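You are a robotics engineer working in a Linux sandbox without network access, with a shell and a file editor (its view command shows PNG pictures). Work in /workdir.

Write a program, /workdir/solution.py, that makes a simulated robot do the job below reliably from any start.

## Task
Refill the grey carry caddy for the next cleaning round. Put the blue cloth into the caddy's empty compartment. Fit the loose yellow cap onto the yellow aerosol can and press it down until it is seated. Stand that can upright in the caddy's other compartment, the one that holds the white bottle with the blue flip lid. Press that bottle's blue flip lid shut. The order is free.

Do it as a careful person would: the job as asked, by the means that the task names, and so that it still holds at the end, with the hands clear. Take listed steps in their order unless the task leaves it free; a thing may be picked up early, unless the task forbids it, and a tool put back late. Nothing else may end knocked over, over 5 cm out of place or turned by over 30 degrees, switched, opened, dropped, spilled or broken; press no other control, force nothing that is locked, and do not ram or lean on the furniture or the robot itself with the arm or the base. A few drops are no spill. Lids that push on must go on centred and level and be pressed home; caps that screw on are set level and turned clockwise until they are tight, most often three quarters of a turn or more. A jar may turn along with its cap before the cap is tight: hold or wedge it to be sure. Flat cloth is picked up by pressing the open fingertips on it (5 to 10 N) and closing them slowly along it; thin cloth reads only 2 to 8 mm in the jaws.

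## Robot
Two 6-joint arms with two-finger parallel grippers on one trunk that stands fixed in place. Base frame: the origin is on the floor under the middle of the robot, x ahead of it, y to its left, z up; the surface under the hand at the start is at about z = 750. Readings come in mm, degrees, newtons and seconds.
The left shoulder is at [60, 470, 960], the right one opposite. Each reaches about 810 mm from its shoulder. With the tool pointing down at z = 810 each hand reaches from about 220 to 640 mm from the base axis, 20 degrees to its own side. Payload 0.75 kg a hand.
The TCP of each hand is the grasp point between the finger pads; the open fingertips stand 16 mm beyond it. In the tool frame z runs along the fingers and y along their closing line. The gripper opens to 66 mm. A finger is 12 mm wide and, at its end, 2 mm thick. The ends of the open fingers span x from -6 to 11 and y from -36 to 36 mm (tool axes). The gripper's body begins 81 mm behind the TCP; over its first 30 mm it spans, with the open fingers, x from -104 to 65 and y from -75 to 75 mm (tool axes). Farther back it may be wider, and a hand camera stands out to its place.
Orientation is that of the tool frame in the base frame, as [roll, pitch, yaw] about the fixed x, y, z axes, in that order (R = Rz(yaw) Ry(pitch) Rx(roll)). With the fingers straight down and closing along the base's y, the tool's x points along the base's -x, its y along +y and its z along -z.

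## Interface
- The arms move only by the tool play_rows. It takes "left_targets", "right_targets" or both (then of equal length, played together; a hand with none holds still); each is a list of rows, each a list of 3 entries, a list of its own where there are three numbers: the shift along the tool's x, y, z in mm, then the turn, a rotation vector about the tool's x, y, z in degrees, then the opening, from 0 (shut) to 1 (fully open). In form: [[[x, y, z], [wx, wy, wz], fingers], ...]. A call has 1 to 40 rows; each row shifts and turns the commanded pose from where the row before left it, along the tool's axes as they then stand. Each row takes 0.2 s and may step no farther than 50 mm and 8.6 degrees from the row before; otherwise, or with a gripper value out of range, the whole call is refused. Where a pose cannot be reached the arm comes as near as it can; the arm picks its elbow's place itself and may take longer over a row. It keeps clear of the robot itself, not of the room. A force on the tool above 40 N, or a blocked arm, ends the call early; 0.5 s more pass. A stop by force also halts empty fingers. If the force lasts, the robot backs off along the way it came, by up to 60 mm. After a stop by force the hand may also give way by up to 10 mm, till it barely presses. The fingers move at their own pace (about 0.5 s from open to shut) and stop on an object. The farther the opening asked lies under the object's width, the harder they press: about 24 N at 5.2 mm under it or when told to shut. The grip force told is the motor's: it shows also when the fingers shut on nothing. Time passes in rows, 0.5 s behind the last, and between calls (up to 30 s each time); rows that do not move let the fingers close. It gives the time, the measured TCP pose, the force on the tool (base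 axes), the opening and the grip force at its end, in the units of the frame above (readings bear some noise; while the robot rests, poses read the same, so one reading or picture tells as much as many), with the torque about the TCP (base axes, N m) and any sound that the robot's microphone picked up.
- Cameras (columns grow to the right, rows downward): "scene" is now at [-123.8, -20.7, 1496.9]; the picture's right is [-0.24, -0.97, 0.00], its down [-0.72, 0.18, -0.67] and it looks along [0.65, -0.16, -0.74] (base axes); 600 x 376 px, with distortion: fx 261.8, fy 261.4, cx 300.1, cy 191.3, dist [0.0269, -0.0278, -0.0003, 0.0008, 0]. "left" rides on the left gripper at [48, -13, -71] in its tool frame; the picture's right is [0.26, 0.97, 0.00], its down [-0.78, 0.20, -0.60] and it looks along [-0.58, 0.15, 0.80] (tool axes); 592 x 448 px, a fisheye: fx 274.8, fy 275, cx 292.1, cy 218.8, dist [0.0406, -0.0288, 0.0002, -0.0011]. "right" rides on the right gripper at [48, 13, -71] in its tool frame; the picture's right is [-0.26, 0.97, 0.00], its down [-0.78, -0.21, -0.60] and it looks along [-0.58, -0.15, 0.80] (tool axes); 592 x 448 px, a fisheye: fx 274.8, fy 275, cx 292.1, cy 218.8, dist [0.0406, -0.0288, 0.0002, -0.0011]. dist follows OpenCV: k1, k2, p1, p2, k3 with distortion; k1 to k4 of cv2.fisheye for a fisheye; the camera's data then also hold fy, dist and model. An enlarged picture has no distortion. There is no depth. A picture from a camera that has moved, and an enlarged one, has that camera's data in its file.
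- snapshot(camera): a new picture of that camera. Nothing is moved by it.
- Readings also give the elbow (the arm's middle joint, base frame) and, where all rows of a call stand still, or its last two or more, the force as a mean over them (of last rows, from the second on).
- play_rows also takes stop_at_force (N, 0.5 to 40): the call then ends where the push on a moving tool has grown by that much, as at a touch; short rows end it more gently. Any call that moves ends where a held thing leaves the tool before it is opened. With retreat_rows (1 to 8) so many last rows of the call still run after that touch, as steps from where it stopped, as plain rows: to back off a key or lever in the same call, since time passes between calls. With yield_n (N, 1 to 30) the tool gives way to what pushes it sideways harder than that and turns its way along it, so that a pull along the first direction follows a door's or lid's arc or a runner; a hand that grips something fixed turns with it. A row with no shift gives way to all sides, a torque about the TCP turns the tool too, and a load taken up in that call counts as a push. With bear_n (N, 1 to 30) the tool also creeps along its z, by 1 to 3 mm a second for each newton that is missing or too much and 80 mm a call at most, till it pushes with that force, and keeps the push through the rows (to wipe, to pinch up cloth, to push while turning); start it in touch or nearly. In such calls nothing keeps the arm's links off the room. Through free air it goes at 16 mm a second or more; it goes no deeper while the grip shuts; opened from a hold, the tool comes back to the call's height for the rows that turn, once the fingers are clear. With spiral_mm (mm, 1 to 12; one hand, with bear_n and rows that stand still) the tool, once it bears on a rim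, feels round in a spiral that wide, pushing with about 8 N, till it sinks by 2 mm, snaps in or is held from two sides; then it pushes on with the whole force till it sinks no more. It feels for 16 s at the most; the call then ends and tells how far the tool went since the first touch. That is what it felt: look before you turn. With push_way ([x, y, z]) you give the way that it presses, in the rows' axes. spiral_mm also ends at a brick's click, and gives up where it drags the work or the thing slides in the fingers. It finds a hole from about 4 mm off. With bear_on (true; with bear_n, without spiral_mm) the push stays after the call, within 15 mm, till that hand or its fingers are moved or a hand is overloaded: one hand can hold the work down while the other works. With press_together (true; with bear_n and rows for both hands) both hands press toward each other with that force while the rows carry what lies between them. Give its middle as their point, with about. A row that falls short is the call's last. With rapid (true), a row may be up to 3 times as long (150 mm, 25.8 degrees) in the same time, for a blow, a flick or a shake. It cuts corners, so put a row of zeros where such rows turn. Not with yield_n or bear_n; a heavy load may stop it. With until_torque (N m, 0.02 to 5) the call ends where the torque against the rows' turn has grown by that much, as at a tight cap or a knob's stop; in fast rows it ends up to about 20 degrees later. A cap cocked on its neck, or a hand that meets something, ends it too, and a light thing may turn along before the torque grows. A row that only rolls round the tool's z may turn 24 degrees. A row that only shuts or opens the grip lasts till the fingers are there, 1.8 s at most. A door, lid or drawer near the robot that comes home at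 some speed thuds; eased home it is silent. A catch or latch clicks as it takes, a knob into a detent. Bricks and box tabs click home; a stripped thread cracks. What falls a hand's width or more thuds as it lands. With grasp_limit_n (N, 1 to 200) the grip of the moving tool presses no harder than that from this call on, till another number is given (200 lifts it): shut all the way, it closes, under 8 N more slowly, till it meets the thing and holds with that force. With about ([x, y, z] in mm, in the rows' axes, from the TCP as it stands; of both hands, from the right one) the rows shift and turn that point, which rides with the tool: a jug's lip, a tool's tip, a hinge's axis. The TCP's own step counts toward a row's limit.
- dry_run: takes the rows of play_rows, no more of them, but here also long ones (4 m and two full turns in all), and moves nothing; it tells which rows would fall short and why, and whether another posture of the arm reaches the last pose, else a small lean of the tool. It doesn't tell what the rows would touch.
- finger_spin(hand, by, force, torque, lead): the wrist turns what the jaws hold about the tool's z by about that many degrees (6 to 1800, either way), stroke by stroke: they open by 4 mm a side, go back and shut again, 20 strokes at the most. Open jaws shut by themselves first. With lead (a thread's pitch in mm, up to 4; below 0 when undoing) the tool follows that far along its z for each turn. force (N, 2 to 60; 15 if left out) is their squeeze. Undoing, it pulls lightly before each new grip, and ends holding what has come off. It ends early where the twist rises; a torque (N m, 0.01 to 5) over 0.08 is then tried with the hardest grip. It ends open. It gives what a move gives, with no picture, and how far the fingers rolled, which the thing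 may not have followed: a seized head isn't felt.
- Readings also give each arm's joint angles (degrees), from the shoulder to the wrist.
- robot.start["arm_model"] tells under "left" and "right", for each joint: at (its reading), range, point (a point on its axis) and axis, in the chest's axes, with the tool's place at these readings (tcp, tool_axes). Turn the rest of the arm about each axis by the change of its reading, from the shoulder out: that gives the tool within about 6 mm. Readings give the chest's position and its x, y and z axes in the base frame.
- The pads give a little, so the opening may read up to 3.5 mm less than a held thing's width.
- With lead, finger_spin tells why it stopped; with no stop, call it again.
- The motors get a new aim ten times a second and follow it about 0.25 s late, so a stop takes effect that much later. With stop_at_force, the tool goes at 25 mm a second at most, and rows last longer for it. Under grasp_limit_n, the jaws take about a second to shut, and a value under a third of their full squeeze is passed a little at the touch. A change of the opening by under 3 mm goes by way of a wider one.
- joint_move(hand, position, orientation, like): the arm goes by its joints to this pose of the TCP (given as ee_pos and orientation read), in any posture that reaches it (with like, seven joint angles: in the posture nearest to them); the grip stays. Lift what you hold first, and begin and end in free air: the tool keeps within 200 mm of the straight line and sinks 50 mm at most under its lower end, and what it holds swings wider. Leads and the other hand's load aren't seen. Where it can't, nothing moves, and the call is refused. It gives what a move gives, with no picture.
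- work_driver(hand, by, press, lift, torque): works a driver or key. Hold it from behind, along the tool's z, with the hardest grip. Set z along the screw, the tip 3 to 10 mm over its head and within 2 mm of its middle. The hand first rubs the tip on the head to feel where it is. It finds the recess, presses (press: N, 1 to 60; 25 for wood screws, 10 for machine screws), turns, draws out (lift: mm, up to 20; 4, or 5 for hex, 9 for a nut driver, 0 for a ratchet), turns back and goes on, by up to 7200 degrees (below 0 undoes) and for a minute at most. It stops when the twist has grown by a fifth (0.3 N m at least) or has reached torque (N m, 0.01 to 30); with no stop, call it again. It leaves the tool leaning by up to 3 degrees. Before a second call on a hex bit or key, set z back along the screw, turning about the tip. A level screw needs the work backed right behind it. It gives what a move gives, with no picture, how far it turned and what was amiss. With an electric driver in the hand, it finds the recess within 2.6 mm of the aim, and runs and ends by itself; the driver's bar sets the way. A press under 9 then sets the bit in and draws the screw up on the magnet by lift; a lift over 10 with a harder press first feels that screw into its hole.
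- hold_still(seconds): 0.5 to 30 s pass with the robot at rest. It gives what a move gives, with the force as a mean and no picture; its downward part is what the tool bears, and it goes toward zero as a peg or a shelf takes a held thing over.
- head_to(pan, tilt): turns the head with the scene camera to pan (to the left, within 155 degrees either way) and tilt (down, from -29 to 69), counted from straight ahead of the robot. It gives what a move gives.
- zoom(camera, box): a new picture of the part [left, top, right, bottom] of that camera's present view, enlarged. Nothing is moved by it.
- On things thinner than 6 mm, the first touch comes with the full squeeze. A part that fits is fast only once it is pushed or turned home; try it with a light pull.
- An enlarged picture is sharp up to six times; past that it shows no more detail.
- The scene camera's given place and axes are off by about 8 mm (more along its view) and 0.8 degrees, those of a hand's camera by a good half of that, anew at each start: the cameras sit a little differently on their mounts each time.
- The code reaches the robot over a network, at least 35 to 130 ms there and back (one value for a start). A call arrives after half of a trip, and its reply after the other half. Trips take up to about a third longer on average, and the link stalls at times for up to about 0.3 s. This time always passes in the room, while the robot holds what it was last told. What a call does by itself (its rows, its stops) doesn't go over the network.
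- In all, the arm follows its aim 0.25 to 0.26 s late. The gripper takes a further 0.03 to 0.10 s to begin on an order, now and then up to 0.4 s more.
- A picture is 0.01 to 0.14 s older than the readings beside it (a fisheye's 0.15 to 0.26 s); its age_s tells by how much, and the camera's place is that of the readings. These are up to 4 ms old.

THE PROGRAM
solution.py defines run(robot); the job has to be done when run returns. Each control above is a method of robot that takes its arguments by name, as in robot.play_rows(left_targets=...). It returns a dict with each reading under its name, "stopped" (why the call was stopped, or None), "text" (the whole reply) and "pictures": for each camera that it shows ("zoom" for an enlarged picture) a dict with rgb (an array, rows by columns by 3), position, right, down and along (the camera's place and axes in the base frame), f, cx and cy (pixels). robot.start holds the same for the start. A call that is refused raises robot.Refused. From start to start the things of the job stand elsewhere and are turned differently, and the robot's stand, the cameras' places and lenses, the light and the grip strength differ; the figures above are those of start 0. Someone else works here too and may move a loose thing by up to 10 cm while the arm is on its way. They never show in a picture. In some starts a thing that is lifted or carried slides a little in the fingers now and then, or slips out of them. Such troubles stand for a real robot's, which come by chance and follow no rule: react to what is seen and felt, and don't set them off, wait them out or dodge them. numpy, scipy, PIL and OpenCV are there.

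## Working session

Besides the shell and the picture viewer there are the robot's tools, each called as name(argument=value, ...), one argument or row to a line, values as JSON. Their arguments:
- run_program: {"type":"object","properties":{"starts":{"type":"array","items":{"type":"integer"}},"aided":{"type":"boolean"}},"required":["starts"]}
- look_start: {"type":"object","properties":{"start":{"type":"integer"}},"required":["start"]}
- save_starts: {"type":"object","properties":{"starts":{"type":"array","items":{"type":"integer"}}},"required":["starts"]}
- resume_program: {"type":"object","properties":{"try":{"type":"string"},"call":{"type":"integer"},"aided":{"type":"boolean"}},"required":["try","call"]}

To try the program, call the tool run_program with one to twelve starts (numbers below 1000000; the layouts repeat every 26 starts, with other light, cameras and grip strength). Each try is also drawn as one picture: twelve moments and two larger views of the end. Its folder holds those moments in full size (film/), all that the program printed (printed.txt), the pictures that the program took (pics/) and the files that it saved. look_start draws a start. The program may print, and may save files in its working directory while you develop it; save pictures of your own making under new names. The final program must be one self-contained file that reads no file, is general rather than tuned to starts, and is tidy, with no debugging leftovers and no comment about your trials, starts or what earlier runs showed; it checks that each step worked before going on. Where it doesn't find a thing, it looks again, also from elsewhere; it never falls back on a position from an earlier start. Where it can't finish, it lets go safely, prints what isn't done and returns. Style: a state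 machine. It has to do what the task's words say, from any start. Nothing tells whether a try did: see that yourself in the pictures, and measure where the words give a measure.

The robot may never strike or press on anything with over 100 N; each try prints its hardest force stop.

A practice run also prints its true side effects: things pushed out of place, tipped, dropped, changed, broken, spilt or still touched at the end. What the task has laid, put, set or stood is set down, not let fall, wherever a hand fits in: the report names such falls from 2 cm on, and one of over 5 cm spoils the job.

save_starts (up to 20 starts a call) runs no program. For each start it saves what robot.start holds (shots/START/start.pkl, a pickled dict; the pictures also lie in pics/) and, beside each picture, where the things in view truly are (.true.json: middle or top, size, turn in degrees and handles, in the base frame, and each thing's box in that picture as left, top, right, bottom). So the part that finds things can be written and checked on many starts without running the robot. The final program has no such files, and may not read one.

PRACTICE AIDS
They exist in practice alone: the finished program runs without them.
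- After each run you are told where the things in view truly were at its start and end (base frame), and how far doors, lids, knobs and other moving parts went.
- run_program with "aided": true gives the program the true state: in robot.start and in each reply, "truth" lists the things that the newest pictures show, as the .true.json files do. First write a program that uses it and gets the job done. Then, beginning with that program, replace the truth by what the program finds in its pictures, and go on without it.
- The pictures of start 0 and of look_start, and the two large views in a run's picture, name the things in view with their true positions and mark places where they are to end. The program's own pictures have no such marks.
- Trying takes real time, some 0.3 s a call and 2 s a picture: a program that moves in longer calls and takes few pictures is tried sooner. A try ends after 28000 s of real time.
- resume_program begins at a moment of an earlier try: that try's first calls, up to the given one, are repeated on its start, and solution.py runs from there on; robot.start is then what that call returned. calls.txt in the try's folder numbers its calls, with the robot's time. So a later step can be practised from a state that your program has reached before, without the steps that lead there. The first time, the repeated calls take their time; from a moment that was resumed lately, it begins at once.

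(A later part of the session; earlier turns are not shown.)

run_program(
  starts=[1,3,5,8,10,15],
  aided=true,
)

```text
start 1: the program ran to its end; ended at 39 s after 34 calls; force stops 0; side effects: none; picture: runs/019_start1/film.png
truly, at the start (base frame, mm): cleaning cloth middle [320.0, -502.0, 753.0], its own corners [[182.0, -382.0, 753.0], [199.0, -638.0, 753.0], [457.0, -622.0, 754.0], [440.0, -365.0, 755.0]], 100% lying open; caddy top [331.0, -140.0, 755.0], turned -90.0 degrees; furniture polish can middle [338.0, 102.0, 847.0], turned 39.0 degrees; caddy top [448.0, -140.0, 755.0], turned -90.0 degrees; cream cleaner flip lid middle [482.0, -251.0, 977.0], turned to 120.0 degrees (shut 0.0, open 150.0); cream cleaner middle [448.0, -250.0, 857.0], turned -90.0 degrees; carry caddy middle [390.0, -140.0, 856.0], turned -90.0 degrees
truly, at the end (base frame, mm): cleaning cloth middle [320.0, -502.0, 753.0], its own corners [[182.0, -382.0, 753.0], [199.0, -638.0, 753.0], [457.0, -622.0, 754.0], [440.0, -365.0, 755.0]], 100% lying open; caddy top [294.0, -125.0, 755.0], turned -96.0 degrees; furniture polish can middle [338.0, 102.0, 847.0], turned 39.0 degrees; caddy top [410.0, -137.0, 755.0], turned -96.0 degrees; cream cleaner flip lid middle [419.0, -250.0, 981.0], turned to 82.2 degrees (shut 0.0, open 150.0); cream cleaner middle [398.0, -247.0, 857.0], turned -96.0 degrees; carry caddy middle [352.0, -131.0, 856.0], turned -96.0 degrees; paper cup middle [570.0, -80.0, 806.0], turned -90.0 degrees; lid middle [760.0, -70.0, 960.0], turned -90.0 degrees; empty can middle [660.0, 10.0, 807.0], turned -90.0 degrees; water bottle middle [760.0, -70.0, 856.0], turned -90.0 degrees; sponge middle [550.0, -540.0, 766.0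]; spare bin bag middle [495.0, 68.0, 766.0]
truly, parts that move: cream cleaner flip lid turns from 0 (shut) to 150 (open) degrees: 120 at the start, 82.2 to 150 on the way, 82.2 at the end; spray bottle trigger turns from 0 (shut) to 20 (open) degrees: -0 at the start, -0 to -0 on the way, -0 at the end
1 corner [71.2  3.5 31. ] lid 120.0 [468.0, -251.0, 961.0] tilt 0 []
5 corner [ 6.8 -3.5 37.5] lid 116.1 [432.0, -254.0, 964.0] tilt 10 []
1 corner [-6.9  1.1  0.7] lid 150.0 [389.0, -248.0, 964.0] tilt 10 []
1 corner [-7.1  1.2 -2.4] lid 150.0 [387.0, -248.0, 964.0] tilt 10 []
1 corner [-7.   1.4 -5.3] lid 150.0 [386.0, -248.0, 964.0] tilt 10 []
1 corner [-6.9  1.4 -7. ] lid 150.0 [386.0, -248.0, 964.0] tilt 10 []
1 corner [ -6.6   1.5 -10.7] lid 150.0 [384.0, -247.0, 964.0] tilt 10 []
1 corner [ -6.8   1.6 -13.6] lid 150.0 [383.0, -247.0, 964.0] tilt 10 []
1 corner [ -5.9   2.2 -13.7] lid 150.0 [383.0, -247.0, 964.0] tilt 10 []
1 corner [ -5.5   2.3 -13.6] lid 150.0 [383.0, -247.0, 964.0] tilt 10 []
1 corner [ -4.6   2.8 -13.5] lid 150.0 [383.0, -247.0, 964.0] tilt 10 []
1 corner [ -3.9   3.  -13.4] lid 150.0 [384.0, -246.0, 964.0] tilt 10 []
1 corner [ -2.7   3.2 -13.6] lid 150.0 [385.0, -247.0, 964.0] tilt 9 []
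1 corner [ -2.3   3.  -13.6] lid 150.0 [385.0, -247.0, 964.0] tilt 9 []
1 corner [ -1.1   3.4 -13.6] lid 150.0 [386.0, -246.0, 964.0] tilt 9 []
1 corner [  0.1   3.7 -13.5] lid 150.0 [386.0, -246.0, 964.0] tilt 9 []

start 3: the program ran to its end; ended at 26 s after 21 calls; force stops 0; side effects: none; picture: runs/019_start3/film.png
truly, at the start (base frame, mm): cleaning cloth middle [370.0, -502.0, 753.0], its own corners [[232.0, -382.0, 753.0], [249.0, -638.0, 753.0], [507.0, -622.0, 754.0], [490.0, -365.0, 755.0]], 100% lying open; caddy top [381.0, -140.0, 755.0], turned -90.0 degrees; furniture polish can middle [226.0, 166.0, 847.0], turned 71.0 degrees; cream cleaner flip lid middle [532.0, -251.0, 977.0], turned to 120.0 degrees (shut 0.0, open 150.0); cream cleaner middle [498.0, -250.0, 857.0], turned -90.0 degrees; carry caddy middle [440.0, -140.0, 856.0], turned -90.0 degrees
truly, at the end (base frame, mm): cleaning cloth middle [370.0, -502.0, 753.0], its own corners [[232.0, -382.0, 753.0], [249.0, -638.0, 753.0], [507.0, -622.0, 754.0], [490.0, -365.0, 755.0]], 100% lying open; caddy top [381.0, -140.0, 755.0], turned -90.0 degrees; furniture polish can middle [226.0, 166.0, 847.0], turned 71.0 degrees; caddy top [498.0, -140.0, 755.0], turned -90.0 degrees; cream cleaner flip lid middle [498.0, -251.0, 965.0], turned to -0.0 degrees (shut 0.0, open 150.0); cream cleaner middle [498.0, -250.0, 857.0], turned -90.0 degrees; carry caddy middle [440.0, -140.0, 856.0], turned -90.0 degrees; paper cup middle [620.0, -80.0, 806.0], turned -90.0 degrees; lid middle [810.0, -70.0, 960.0], turned -90.0 degrees; empty can middle [710.0, 10.0, 807.0], turned -90.0 degrees; water bottle middle [810.0, -70.0, 856.0], turned -90.0 degrees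; sponge middle [600.0, -540.0, 766.0]; spare bin bag middle [558.0, 75.0, 761.0]
truly, parts that move: cream cleaner flip lid turns from 0 (shut) to 150 (open) degrees: 120 at the start, -0 to 120 on the way, -0 at the end; spray bottle trigger turns from 0 (shut) to 20 (open) degrees: -0 at the start, -0 to -0 on the way, -0 at the end
1 corner [68.8  3.8 25.9] lid 120.0 [518.0, -251.0, 961.0] tilt 0 []
5 corner [-0.8 -0.4 19.8] lid 16.9 [518.0, -251.0, 961.0] tilt 0 []
1 corner [-1.3 -0.  15.3] lid -0.0 [518.0, -251.0, 961.0] tilt 0 ['heard: click']

start 5: the program ran to its end; ended at 30 s after 20 calls; force stops 1, the hardest at 40 N; side effects: cream cleaner lid is still touched; picture: runs/019_start5/film.png
truly, at the start (base frame, mm): cleaning cloth middle [320.0, -452.0, 753.0], its own corners [[182.0, -332.0, 753.0], [199.0, -588.0, 753.0], [457.0, -572.0, 754.0], [440.0, -315.0, 755.0]], 100% lying open; caddy top [331.0, -90.0, 755.0], turned -90.0 degrees; furniture polish can middle [265.0, 304.0, 847.0], turned 174.0 degrees; cream cleaner flip lid middle [482.0, -201.0, 977.0], turned to 120.0 degrees (shut 0.0, open 150.0); carry caddy middle [390.0, -90.0, 856.0], turned -90.0 degrees; cream cleaner middle [448.0, -200.0, 857.0], turned -90.0 degrees; lid middle [370.0, 270.0, 776.0], turned -90.0 degrees
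truly, at the end (base frame, mm): cleaning cloth middle [320.0, -452.0, 753.0], its own corners [[182.0, -332.0, 753.0], [199.0, -588.0, 753.0], [457.0, -572.0, 754.0], [440.0, -315.0, 755.0]], 100% lying open; caddy top [331.0, -90.0, 755.0], turned -90.0 degrees; furniture polish can middle [265.0, 304.0, 847.0], turned 174.0 degrees; caddy top [448.0, -90.0, 755.0], turned -90.0 degrees; cream cleaner flip lid middle [439.0, -203.0, 983.0], turned to 112.9 degrees (shut 0.0, open 150.0); cream cleaner middle [429.0, -203.0, 858.0], turned -85.0 degrees; carry caddy middle [389.0, -90.0, 856.0], turned -90.0 degrees; paper cup middle [570.0, -30.0, 806.0], turned -90.0 degrees; lid middle [760.0, -20.0, 960.0], turned -90.0 degrees; sponge middle [550.0, -490.0, 766.0]; empty can middle [660.0, 60.0, 807.0], turned -90.0 degrees; water bottle middle [760.0, -20.0, 856.0], turned -90.0 degrees; spare bin bag middle [507.0, 125.0, 762.0]; lid middle [370.0, 270.0, 776.0], turned -90.0 degrees; spray bottle middle [750.0, -490.0, 885.0], turned 0.0 degrees
truly, parts that move: cream cleaner flip lid turns from 0 (shut) to 150 (open) degrees: 120 at the start, 107.6 to 120 on the way, 112.9 at the end; spray bottle trigger turns from 0 (shut) to 20 (open) degrees: -0 at the start, -0 to -0 on the way, -0 at the end
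1 corner [70.8  0.6 31. ] lid 120.0 [468.0, -201.0, 961.0] tilt 0 []
5 corner [ 5.9 -1.3 37.5] lid 107.6 [432.0, -202.0, 964.0] tilt 10 []
1 corner [ 8.8 -0.5 36.3] lid 112.9 [431.0, -203.0, 964.0] tilt 10 []
d_pressed = hand.press(sweep[-1], 35, 14)
                       ~~~~~~~~~~^^^^^^^^^^^^^^^^^^^
  File "solution.py", line 1068, in press
    return any(self.link.heard_latch() or (stalled and push > force) or push > force + 10
               for push, stalled in self.sink(aim, depth))
  File "solution.py", line 1069, in <genexpr>
    for push, stalled in self.sink(aim, depth))
                         ~~~~~~~~~^^^^^^^^^^^^
  File "solution.py", line 1061, in sink
    raise Setback(f"the {self.side} arm was stopped on its way down")
<run_path>.Setback: the right arm was stopped on its way down

start 8: the program ran to its end; ended at 33 s after 24 calls; force stops 0; side effects: none; picture: runs/019_start8/film.png
truly, at the start (base frame, mm): cleaning cloth middle [370.0, -452.0, 753.0], its own corners [[232.0, -332.0, 753.0], [249.0, -588.0, 753.0], [507.0, -572.0, 754.0], [490.0, -315.0, 755.0]], 100% lying open; caddy top [381.0, -90.0, 755.0], turned -90.0 degrees; furniture polish can middle [260.0, 201.0, 847.0], turned -56.0 degrees; cream cleaner flip lid middle [532.0, -201.0, 977.0], turned to 120.0 degrees (shut 0.0, open 150.0); cream cleaner middle [498.0, -200.0, 857.0], turned -90.0 degrees; carry caddy middle [440.0, -90.0, 856.0], turned -90.0 degrees; lid middle [420.0, 270.0, 776.0], turned -90.0 degrees
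truly, at the end (base frame, mm): cleaning cloth middle [370.0, -452.0, 753.0], its own corners [[232.0, -332.0, 753.0], [249.0, -588.0, 753.0], [507.0, -572.0, 754.0], [490.0, -315.0, 755.0]], 100% lying open; caddy top [381.0, -90.0, 755.0], turned -90.0 degrees; furniture polish can middle [260.0, 201.0, 847.0], turned -56.0 degrees; cream cleaner flip lid middle [532.0, -200.0, 981.0], turned to 82.5 degrees (shut 0.0, open 150.0); cream cleaner middle [504.0, -200.0, 858.0], turned -89.0 degrees; carry caddy middle [440.0, -90.0, 856.0], turned -90.0 degrees; paper cup middle [620.0, -30.0, 806.0], turned -90.0 degrees; lid middle [810.0, -20.0, 960.0], turned -90.0 degrees; spray bottle trigger middle [763.0, -490.0, 975.0], turned to -0.0 degrees (shut 0.0, open 20.0); empty can middle [710.0, 60.0, 807.0], turned -90.0 degrees; sponge middle [600.0, -490.0, 766.0]; water bottle middle [810.0, -20.0, 856.0], turned -90.0 degrees; spare bin bag middle [556.0, 125.0, 762.0]; lid middle [420.0, 270.0, 776.0], turned -90.0 degrees
truly, parts that move: cream cleaner flip lid turns from 0 (shut) to 150 (open) degrees: 120 at the start, 82.5 to 120 on the way, 82.5 at the end; spray bottle trigger turns from 0 (shut) to 20 (open) degrees: -0 at the start, -0 to -0 on the way, -0 at the end
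1 corner [70.8 -1.  32.2] lid 120.0 [518.0, -201.0, 961.0] tilt 0 []
5 corner [ 4.9 -0.6 38.9] lid 101.4 [482.0, -201.0, 964.0] tilt 10 []
1 corner [ 5.2 -0.2 38.7] lid 101.6 [482.0, -201.0, 964.0] tilt 10 []
1 corner [ 6.1 -0.1 38.3] lid 103.1 [482.0, -201.0, 964.0] tilt 10 []
1 corner [ 7.2  0.4 38.3] lid 104.4 [482.0, -200.0, 964.0] tilt 10 []
1 corner [ 8.   1.  38.1] lid 105.3 [482.0, -200.0, 964.0] tilt 10 []

start 10: the program ran to its end; ended at 31 s after 24 calls; force stops 0; side effects: none; picture: runs/019_start10/film.png
truly, at the start (base frame, mm): cleaning cloth middle [370.0, -502.0, 753.0], its own corners [[233.0, -382.0, 753.0], [250.0, -638.0, 753.0], [507.0, -622.0, 754.0], [490.0, -365.0, 755.0]], 100% lying open; caddy top [381.0, -140.0, 755.0], turned -90.0 degrees; furniture polish can middle [338.0, 115.0, 847.0], turned 180.0 degrees; cream cleaner flip lid middle [532.0, -251.0, 977.0], turned to 120.0 degrees (shut 0.0, open 150.0); cream cleaner middle [498.0, -250.0, 857.0], turned -90.0 degrees; carry caddy middle [440.0, -140.0, 856.0], turned -90.0 degrees
truly, at the end (base frame, mm): cleaning cloth middle [370.0, -502.0, 753.0], its own corners [[233.0, -382.0, 753.0], [250.0, -638.0, 753.0], [507.0, -622.0, 754.0], [490.0, -365.0, 755.0]], 100% lying open; furniture polish can middle [338.0, 115.0, 847.0], turned 180.0 degrees; cream cleaner flip lid middle [521.0, -251.0, 981.0], turned to 85.1 degrees (shut 0.0, open 150.0); cream cleaner middle [498.0, -250.0, 857.0], turned -90.0 degrees; carry caddy middle [439.0, -140.0, 856.0], turned -90.0 degrees; paper cup middle [620.0, -80.0, 806.0], turned -90.0 degrees; lid middle [810.0, -70.0, 960.0], turned -90.0 degrees; spray bottle trigger middle [763.0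, -540.0, 975.0], turned to -0.0 degrees (shut 0.0, open 20.0); empty can middle [710.0, 10.0, 807.0], turned -90.0 degrees; sponge middle [600.0, -540.0, 766.0]; water bottle middle [810.0, -70.0, 856.0], turned -90.0 degrees; spare bin bag middle [557.0, 75.0, 761.0]
truly, parts that move: cream cleaner flip lid turns from 0 (shut) to 150 (open) degrees: 120 at the start, 85.1 to 120 on the way, 85.1 at the end; spray bottle trigger turns from 0 (shut) to 20 (open) degrees: -0 at the start, -0 to -0 on the way, -0 at the end
1 corner [69.1 -1.  31.6] lid 120.0 [518.0, -251.0, 961.0] tilt 0 []
5 corner [ 4.3  0.1 36.4] lid 101.0 [482.0, -251.0, 964.0] tilt 10 []
1 corner [ 5.  -0.1 36. ] lid 101.9 [482.0, -251.0, 964.0] tilt 10 []
1 corner [ 5.5 -0.  35.8] lid 102.7 [482.0, -251.0, 964.0] tilt 10 []
1 corner [ 6.9  0.5 35.4] lid 104.5 [482.0, -251.0, 964.0] tilt 10 []
1 corner [ 8.3  0.2 35. ] lid 107.0 [482.0, -251.0, 964.0] tilt 10 []

start 15: the program ran to its end; ended at 32 s after 21 calls; force stops 0; side effects: none; picture: runs/019_start15/film.png
truly, at the start (base frame, mm): cleaning cloth middle [370.0, -402.0, 753.0], its own corners [[233.0, -282.0, 753.0], [250.0, -538.0, 753.0], [507.0, -522.0, 754.0], [490.0, -265.0, 755.0]], 100% lying open; caddy top [381.0, -40.0, 755.0], turned -90.0 degrees; furniture polish can middle [227.0, 172.0, 847.0], turned 98.0 degrees; cream cleaner flip lid middle [532.0, -151.0, 977.0], turned to 120.0 degrees (shut 0.0, open 150.0); carry caddy middle [440.0, -40.0, 856.0], turned -90.0 degrees; cream cleaner middle [498.0, -150.0, 857.0], turned -90.0 degrees
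truly, at the end (base frame, mm): cleaning cloth middle [370.0, -402.0, 753.0], its own corners [[233.0, -282.0, 753.0], [250.0, -538.0, 753.0], [507.0, -522.0, 754.0], [490.0, -265.0, 755.0]], 100% lying open; caddy top [381.0, -40.0, 755.0], turned -90.0 degrees; furniture polish can middle [227.0, 172.0, 847.0], turned 98.0 degrees; cream cleaner flip lid middle [498.0, -151.0, 965.0], turned to -0.0 degrees (shut 0.0, open 150.0); cream cleaner middle [498.0, -150.0, 857.0], turned -90.0 degrees; carry caddy middle [440.0, -40.0, 856.0], turned -90.0 degrees; paper cup middle [620.0, 20.0, 806.0], turned -90.0 degrees; lid middle [810.0, 30.0, 960.0], turned -90.0 degrees; spray bottle trigger middle [763.0, -440.0, 975.0], turned to -0.0 degrees (shut 0.0, open 20.0); lid middle [420.0, 320.0, 776.0], turned -90.0 degrees; sponge middle [600.0, -440.0, 766.0]; empty can middle [710.0, 110.0, 807.0], turned -90.0 degrees; water bottle middle [810.0, 30.0, 856.0], turned -90.0 degrees; spare bin bag middle [557.0, 174.0, 763.0]
truly, parts that move: cream cleaner flip lid turns from 0 (shut) to 150 (open) degrees: 120 at the start, -0 to 120 on the way, -0 at the end; spray bottle trigger turns from 0 (shut) to 20 (open) degrees: -0 at the start, -0 to -0 on the way, -0 at the end
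1 corner [70.4  5.1 32.4] lid 120.0 [518.0, -151.0, 961.0] tilt 0 []
5 corner [-0.2 -0.2 12.8] lid -0.0 [518.0, -151.0, 961.0] tilt 0 ['heard: click']
1 corner [-0.2  0.5 13.1] lid -0.0 [519.0, -150.0, 961.0] tilt 0 ['heard: click']
```

```bash
cd /workdir && ls && ls src tools bak && wc -l src/* && cat build.sh
```

```text
bak
build.sh
exp1.py
exp2.py
exp3.py
exp4.py
exp5.py
exp6.py
pics
runs
shots
solution.py
src
start0
tools
view
bak:
src_015

src:
a_geometry.py
b_fit.py
c_models.py
d_find.py
e_robot.py
f_plan.py
g_job.py
h_job.py
z_dev.py

tools:
brief.py
dev.py
ed.py
fits.py
lib0.py
meas1.py
mont.py
servo.py
sumup.py
t1.py
t10.py
t11.py
t12.py
t2.py
t3.py
t4.py
t5.py
t6.py
t7.py
t8.py
t9.py
truecam.py
unwrap.py
  189 src/a_geometry.py
  162 src/b_fit.py
  162 src/c_models.py
  148 src/d_find.py
  265 src/e_robot.py
   69 src/f_plan.py
  149 src/g_job.py
  378 src/h_job.py
   77 src/z_dev.py
 1599 total
#!/bin/bash
# build.sh [final | dev | experiment.py]
cd /workdir
case "$1" in
  final) cat src/[a-y]_*.py > solution.py;;
  dev) cat src/[a-y]_*.py src/z_dev.py > solution.py;;
  *) cat src/[a-y]_*.py "$1" src/z_dev.py > solution.py;;
esac
python3 -c "import ast;ast.parse(open('/workdir/solution.py').read())"
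```

```bash
cd /workdir && cat src/h_job.py
```

```text
# ---------------------------------------------------------------- the job

LID_PATH = [(70, 62), (70, 31), (36, 34), (20, 36.5), (10, 31.5), (3, 24.5), (-1, 17)]
CLOTH_PATH = [(-90, 325), (-55, 300), (-55, 190), (-68, 135), (-68, 70)]
CAN_SPOTS = [(66, 118), (62, 100), (60, 70), (60, 30)]
CAN_LIFT = RIM_HEIGHT + 22
TRIES, SETBACKS = 7, 16


class Job:
    """The job as a state machine: each state is a method that gives the next state, or None at the end."""

    def __init__(self, robot):
        self.link = Link(robot)
        self.scene, self.left, self.right = SceneCamera(self.link), Hand(self.link, "left"), Hand(self.link, "right")
        self.parts = {"the flip lid is not pressed shut": self.check_lid,
                      "the cloth is not in the empty compartment": self.check_cloth,
                      "the can does not stand capped in the caddy": self.check_can}
        self.undone, self.tries = set(self.parts), dict.fromkeys(self.parts, 0)
        self.caddy = self.top = self.lid_angle = self.cloth = self.can = self.cap = self.can_spot = None
        self.lid_pressed = self.cap_pressed = False

    def run(self):
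        state, setbacks = self.survey, 0
        while state is not None:
            try:
                state = state()
            except Setback as setback:
                print(f"Setback in {state.__name__}: {setback}.")
                setbacks += 1
                state = self.recover if setbacks < SETBACKS else self.give_up
        for part in self.undone:
            print(f"Not done: {part}.")

    # -- states that look and decide

    def survey(self):
        """With the hands clear, checks each part of the job and goes on with the first that is still open."""
        for hand in (self.right, self.left):
            hand.park()
        self.caddy = self.find_caddy()
        for part, check in self.parts.items():
            if self.tries[part] > TRIES:
                continue
            self.undone.add(part)
            self.tries[part] += 1
            state = check()
            if state is None:
                self.undone.discard(part)
                self.tries[part] -= 1
            elif self.tries[part] <= TRIES:
                return state
        return None

    def recover(self):
        for hand in (self.left, self.right):
            hand.put_back()
        return self.survey

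    def give_up(self):
        for hand in (self.left, self.right):
            for step in (hand.put_back, hand.park):
                try:
                    step()
                except Setback as setback:
                    print(f"Setback in clearing the {hand.side} hand: {setback}.")

    def viewpoints(self, hand):
        """The cameras to look with: first the head's, then the hand's from several places."""
        yield self.scene
        for place, azimuth in LOOKOUTS[hand.side]:
            hand.swing(Pose(place, tool_axes(azimuth)))
            hand.camera.calibrate()
            yield hand.camera

    def find_caddy(self):
        if self.caddy is not None:
            fit = measure(self.scene, CADDY, self.caddy, (25, 25, 4, 0.5, 0.5, 4))
            if fit.support > 0.65:
                return Pose((*fit.pose.p[:2], TABLE_Z), turn(UP * fit.pose.yaw))
        for pan, tilt in ((0, 52), (-15, 46), (15, 58)):
            self.link.call("head_to", pan=pan, tilt=tilt)
            whole = self.scene.whole()
            guesses = caddy_candidates(whole, vec(400, -50, TABLE_Z), 200, 6)
            for rough in ranked_fits(whole, caddy_model, guesses, (25, 25, 8, 0.7, 0.7, 4))[:3]:
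                fit = measure(self.scene, CADDY, rough.pose, (25, 25, 12, 1, 1, 4))
                if CADDY.shown_by(fit):
                    return self.scene.level_by(fit.pose)
        raise Setback("the caddy was not found")

    def check_lid(self):
        middle = Pose(self.caddy.place((COMPARTMENT_X, -60, COLLAR_TOP)), self.caddy.R)
        for camera in self.viewpoints(self.right):
            spread = (25, 25, 4, 0.7, 0.7, 12) if camera is self.scene else (25, 25, 12, 3.5, 3.5, 12)
            found = find_flip_top(camera, middle, 100, spread)
            if found is not None:
                self.top, self.lid_angle = found
                return None if self.lid_pressed and self.lid_angle <= 8 else self.shut_lid
        raise Setback("the bottle's flip top was not found")

    def see_cloth(self, camera):
        """Where the cloth shows within the rim of the near compartment, and where (on the table) outside it."""
        middle = vec(380, -280, TABLE_Z)
        view = camera.close(box_corners(middle + UP * 60, 280, 480, 60))
        points = cloth_points(view, middle, 0.0, 330, 510)
        eye = view.pose.p
        x, y, _ = self.caddy.local(eye + (points - eye) * (1 - RIM_HEIGHT / (eye[2] - TABLE_Z))).T
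        within = (x > -CADDY_HALF_WIDTH) & (x < 25) & (np.abs(y) < CADDY_HALF_LENGTH)
        return points[within], points[~within]

    def check_cloth(self):
        for camera in self.viewpoints(self.right):
            inside, self.cloth = self.see_cloth(camera)
            if len(self.cloth) > 30:
                return self.pick_cloth
            if len(inside) > 150:
                return None
        raise Setback("the cloth was not found")

    def check_can(self):
        if self.can_spot is not None:
            spot = Pose(self.caddy.place((*self.can_spot, CADDY_FLOOR)))
            if find(self.scene, SEATED_CAP, spot, 40, LEVEL) is not None:
                return None
        for camera in self.viewpoints(self.left):
            can = self.find_on_table(camera, CAPPED_CAN)
            if can is not None and SEATED_CAP.shown_by(measure(camera, SEATED_CAP, can, NEAR)):
                self.can = on_table(can)
                return self.pick_can if self.cap_pressed else self.press_cap
            can = self.find_on_table(camera, CAN)
            cap = can and self.find_on_table(camera, CAP, CAN.extent(can, 1))
            if cap is not None:
                self.can, self.cap = on_table(can), on_table(cap)
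                return self.pick_cap
        raise Setback("the can and its cap were not found standing on the table")

    def find_on_table(self, camera, shape, behind=None):
        self.scene.screen = behind
        pose = find(camera, shape, Pose((370, 230, TABLE_Z)), 240, LEVEL if camera is self.scene else LEANING)
        self.scene.screen = None
        return pose

    # -- the flip lid

    def shut_lid(self):
        """Sweeps the lid over with the shut fingertips and presses it home.

        The fingertips spiral in toward the hinge, so that their friction bears down on the bottle and does not tip it."""
        hand, top, shape = self.right, self.top, flip_top(self.lid_angle)

        def route(azimuth, tilt):
            return [hand_at(top.place((x, 0, z)), tool_axes(azimuth, tilt), TIP + AHEAD * 5) for x, z in LID_PATH]

        azimuth, tilt = choose([(top.yaw + a, t) for a in range(-30, 41, 10) for t in (16, 22, 28, 34)],
                               lambda a, t: merit(hand, route(a, t), hand_points(hand, 0), [caddy_obstacle(self.caddy)]),
                               lambda a, t: 0.1 * abs(a - top.yaw) + 0.4 * t)
        axes = tool_axes(azimuth, tilt)
        hand.swing(hand_at(top.p + UP * 85 - heading(azimuth) * 45, axes))
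        hand.camera.calibrate()
        for radius in (50, 16):
            seen = find(hand.camera, shape, top, radius, (25, 25, 12, 3, 3, 8))
            if seen is None:
                raise Setback("the bottle's flip top is not where it was seen")
            top = hand.level_by(seen)
            hand.settle(hand_at(top.p + UP * 62 - heading(azimuth) * 22, axes), 6.0)
        hand.set_fingers(0.0)
        above, behind, *sweep = route(azimuth, tilt)
        hand.move(above, step=20.0)
        hand.move(behind, step=10.0)
        self.link.sounds.clear()
        hand.move(*sweep, step=5.0)
        self.lid_pressed = hand.press(sweep[-1], 35, 14)
        return self.survey

    # -- the cloth

    def pick_cloth(self):
        """Presses the open fingertips on the cloth's middle, closes them slowly and lifts it."""
        hand, cloth = self.right, self.cloth
        middle = vec(*cv2.minAreaRect(cloth[:, :2].astype(np.float32))[0], TABLE_Z + 3)
        middle = cloth[np.argmin(np.linalg.norm(cloth - middle, axis=1))]

        def route(azimuth):
            return approach(hand, hand_at(middle + UP * 20, tool_axes(azimuth)))

        azimuth, = choose([(a,) for a in range(0, 181, 15)],
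                          lambda a: merit(hand, route(a), hand_points(hand, 66), [caddy_obstacle(self.caddy)]),
                          lambda a: 0.1 * abs(a - 90))
        high, _, low = route(azimuth)
        hand.swing(high)
        hand.settle(low, 3.0, 25.0)
        seen = self.see_cloth(self.scene)[1]
        if np.sum(cKDTree(cloth).query(seen)[0] > 12) > 0.03 * len(cloth):
            raise Setback("the cloth has moved")
        for _ in range(5):
            height = hand.tip[2]
            hand.set_fingers(1.0, 8, bear_n=7)
            if height - hand.tip[2] < 3:
                break
        hand.set_fingers(0.0, 14, bear_n=7)
        hand.move(hand.pose.shifted(UP * 40), step=10.0)
        self.check_cloth_held()
        hand.move(hand.pose.shifted(UP * (TABLE_Z + CLOTH_PATH[0][1] - hand.tip[2])), step=18.0)
        self.check_cloth_held()
        return self.stow_cloth

    def check_cloth_held(self):
        if self.right.gap < 1.0:
            raise Setback("the cloth is not in the fingers")

    def stow_cloth(self):
        """Lowers the hanging cloth along the divider into the near compartment."""
        hand = self.right

        def route(azimuth, lean, along):
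            axes = tool_axes(self.caddy.yaw + azimuth, -lean)
            return [hand_at(self.caddy.place((x, along, z)), axes) for x, z in CLOTH_PATH]

        def plan():
            return route(*choose([(a, t, y) for a in (150, 165, 180) for t in (8, 14, 20) for y in (-70, -35, 0)],
                                 lambda *o: merit(hand, route(*o), hand_points(hand, 33), [caddy_obstacle(self.caddy)]),
                                 lambda a, t, y: 0.03 * abs(y)))

        self.caddy = self.find_caddy()
        over, *down = plan()
        hand.move(over, step=22.0)
        hand.way_out = down[2]
        hand.move(*down, step=12.0)
        self.check_cloth_held()
        hand.set_fingers(0.5, 3)
        hand.move(*down[-2:0:-1], step=12.0)
        hand.way_out = None
        return self.survey

    # -- the cap

    def pick_cap(self):
        hand, cap = self.left, self.cap
        obstacles = [CAN.obstacle(self.can), caddy_obstacle(self.caddy)]
        body = np.concatenate([hand_points(hand, 66), np.linspace(hand.camera.mount.p, TIP, 12)])
        lift, ahead = CAN_HEIGHT + 40, radial(hand, cap.p)

        def rate(azimuth, tilt):
            pose = grasp_pose(CAP, cap, tool_axes(azimuth, tilt))
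            return merit(hand, approach(hand, pose) + [pose.shifted(UP * lift)], body, obstacles)

        axes = tool_axes(*choose([(ahead + a, t) for a in range(-150, 151, 10) for t in (8, 16, 24, 32)], rate,
                                 lambda a, t: 0.04 * abs(a - ahead) + 0.7 * t))
        hand.take(CAP, cap, axes, lift)
        hand.weigh_up(CAP)
        return self.fit_cap

    def fit_cap(self):
        """Centres the held cap over the can by the hand's camera and presses it down till it snaps on."""
        hand, can = self.left, self.can

        def over(z, azimuth):
            return carrying(hand.held, can.p + UP * z, azimuth)

        def beside(azimuth):
            pose = hand_at(can.p + UP * LABEL_HIGH, over(0, azimuth).R, vec(4, -70, 112))
            return pose.shifted(UP * max(225 - ((pose @ hand.held).p - can.p)[2], 0))

        ahead = radial(hand, can.p)
        azimuth, = choose([(ahead + a,) for a in range(-90, 91, 10)],
                          lambda a: merit(hand, [hand.pose, beside(a), over(210, a), over(CAP_SEAT, a)], hand_points(hand, 56), []),
                          lambda a: 0.08 * abs(a - ahead))
        hand.move(beside(azimuth), step=22.0)
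        hand.weigh_up(CAP)
        seen = find(hand.camera, CAN, can, 120, LEANING)
        if seen is None:
            raise Setback("the can is not where it was seen")
        can = hand.level_by(seen)
        for z, leeway in ((210, 10), (182, 5)):
            hand.settle(over(z, azimuth), 1.5)
            hand.weigh_up(CAP)
            fit = measure(hand.camera, CAN, can, (10, 10, 2.5, 1.0, 1.0, 0.01))
            if not CAN.shown_by(fit) or norm(fit.pose.place(UP * CAP_SEAT) - can.place(UP * CAP_SEAT)) > leeway:
                raise Setback("the can is not under the cap")
            can = hand.level_by(fit.pose)
        self.link.sounds.clear()
        hand.settle(over(CAP_SEAT + 11, azimuth), 1.2)
        hand.press(over(CAP_SEAT + 11, azimuth), 35, 17)
        self.cap_pressed = self.link.heard_latch()
        hand.let_go()
        return self.survey

    def press_cap(self):
        """Presses a cap that lies loose on the can home with the shut fingertips."""
        hand, ahead = self.left, radial(self.left, self.can.p)

        def aim(can, azimuth, tilt):
            return hand_at(can.place(UP * (CAP_SEAT + CAP_HEIGHT + 18)), tool_axes(azimuth, tilt))

        facing_way = choose([(ahead + a, t) for a in range(-60, 61, 20) for t in (8, 16, 24, 32)],
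                            lambda a, t: merit(hand, approach(hand, aim(self.can, a, t)), hand_points(hand, 66), []),
                            lambda a, t: 0.05 * abs(a - ahead) + 0.4 * t)
        can = hand.close_in(SEATED_CAP, self.can, lambda pose: aim(pose, *facing_way), 30)
        hand.set_fingers(0.0)
        self.link.sounds.clear()
        self.cap_pressed = hand.press(aim(can, *facing_way), 50, 22)
        return self.survey

    # -- the can

    def can_route(self, held, azimuth, spot):
        """The tool poses that bring the held can over the caddy's end and down into its far compartment."""
        x, y = spot
        places = (x, CADDY_HALF_LENGTH + 50, CAN_LIFT), (x, y + 10, CAN_LIFT), (x, y, 70), (x, y, CADDY_FLOOR)
        return [carrying(held, self.caddy.place(place), self.caddy.yaw + azimuth) for place in places]

    def plan_can(self, held):
        """The merit, the hand's heading and the spot of the best way to stand the can in the caddy."""
        hand = self.left
        obstacles = [caddy_obstacle(self.caddy)]
        if self.top is not None:
            obstacles.append(BOTTLE.obstacle(self.top))
        body = hand_points(hand, 66)

        def rate(azimuth, spot):
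            route = self.can_route(held, azimuth, spot)
            return min(merit(hand, route + [backed(route[-1], 70)], body, obstacles),
                       merit(hand, route, CAPPED_CAN.extent(held), obstacles) + 8)
        return max((rate(azimuth, spot), azimuth, spot) for azimuth in range(-110, -69, 5) for spot in CAN_SPOTS)

    def pick_can(self):
        hand, can = self.left, self.can
        body = hand_points(hand, 66)
        holds = {tilt: grasp_pose(CAPPED_CAN, can, tool_axes(0, tilt)).inverse() @ can for tilt in (35, 42, 49, 56, 63, 70)}
        plans = {tilt: self.plan_can(held) for tilt, held in holds.items()}

        def rate(azimuth, tilt):
            pose = grasp_pose(CAPPED_CAN, can, tool_axes(azimuth, tilt))
            route = approach(hand, pose) + [pose.shifted(UP * CAN_LIFT), self.can_route(holds[tilt], *plans[tilt][1:])[0]]
            values = merit(hand, route, body, [caddy_obstacle(self.caddy)]), plans[tilt][0]
            return values[0] + 2 * values[1] if min(values) >= 0 else -1

        axes = tool_axes(*choose([(a, t) for a in range(-170, 61, 10) for t in plans], rate,
                                 lambda a, t: 0.04 * abs(a + 70) + 0.3 * t))
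        hand.take(CAPPED_CAN, can, axes, CAN_LIFT)
        return self.stand_can

    def stand_can(self):
        """Brings the held can into the far compartment, steered by the head's camera, and stands it there."""
        hand = self.left
        self.caddy = self.find_caddy()
        value, azimuth, spot = self.plan_can(hand.held)
        if value < 0:
            raise Setback("there is no room for the hand at the caddy")

        def route():
            return self.can_route(hand.held, azimuth, spot)

        hand.move(route()[0], step=18.0)
        self.sight_can(CAPPED_CAN, 40, (20, 20, 12, 4, 4, 0.01))
        hand.settle(route()[0], 4.0)
        if norm(self.caddy.p - self.find_caddy().p) > 6:
            raise Setback("the caddy has moved")
        hand.settle(route()[1], 4.0)
        self.sight_can(SEATED_CAP, 20, (20, 20, 2, 0.1, 0.1, 0.01))
        hand.move(route()[2], step=10.0)
        self.can_spot = spot
        hand.set_down(route()[3], 14)
        return self.survey

    def sight_can(self, shape, radius, spread):
        """Corrects the pose of the held can by the head's camera, which sees it together with the caddy."""
        hand = self.left
        seen = find(self.scene, shape, hand.pose @ hand.held, radius, spread)
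        if seen is None or not hand.grips():
            raise Setback("the can was not seen in the fingers")
        hand.held = hand.pose.inverse() @ seen


def run(robot):
    Job(robot).run()
```

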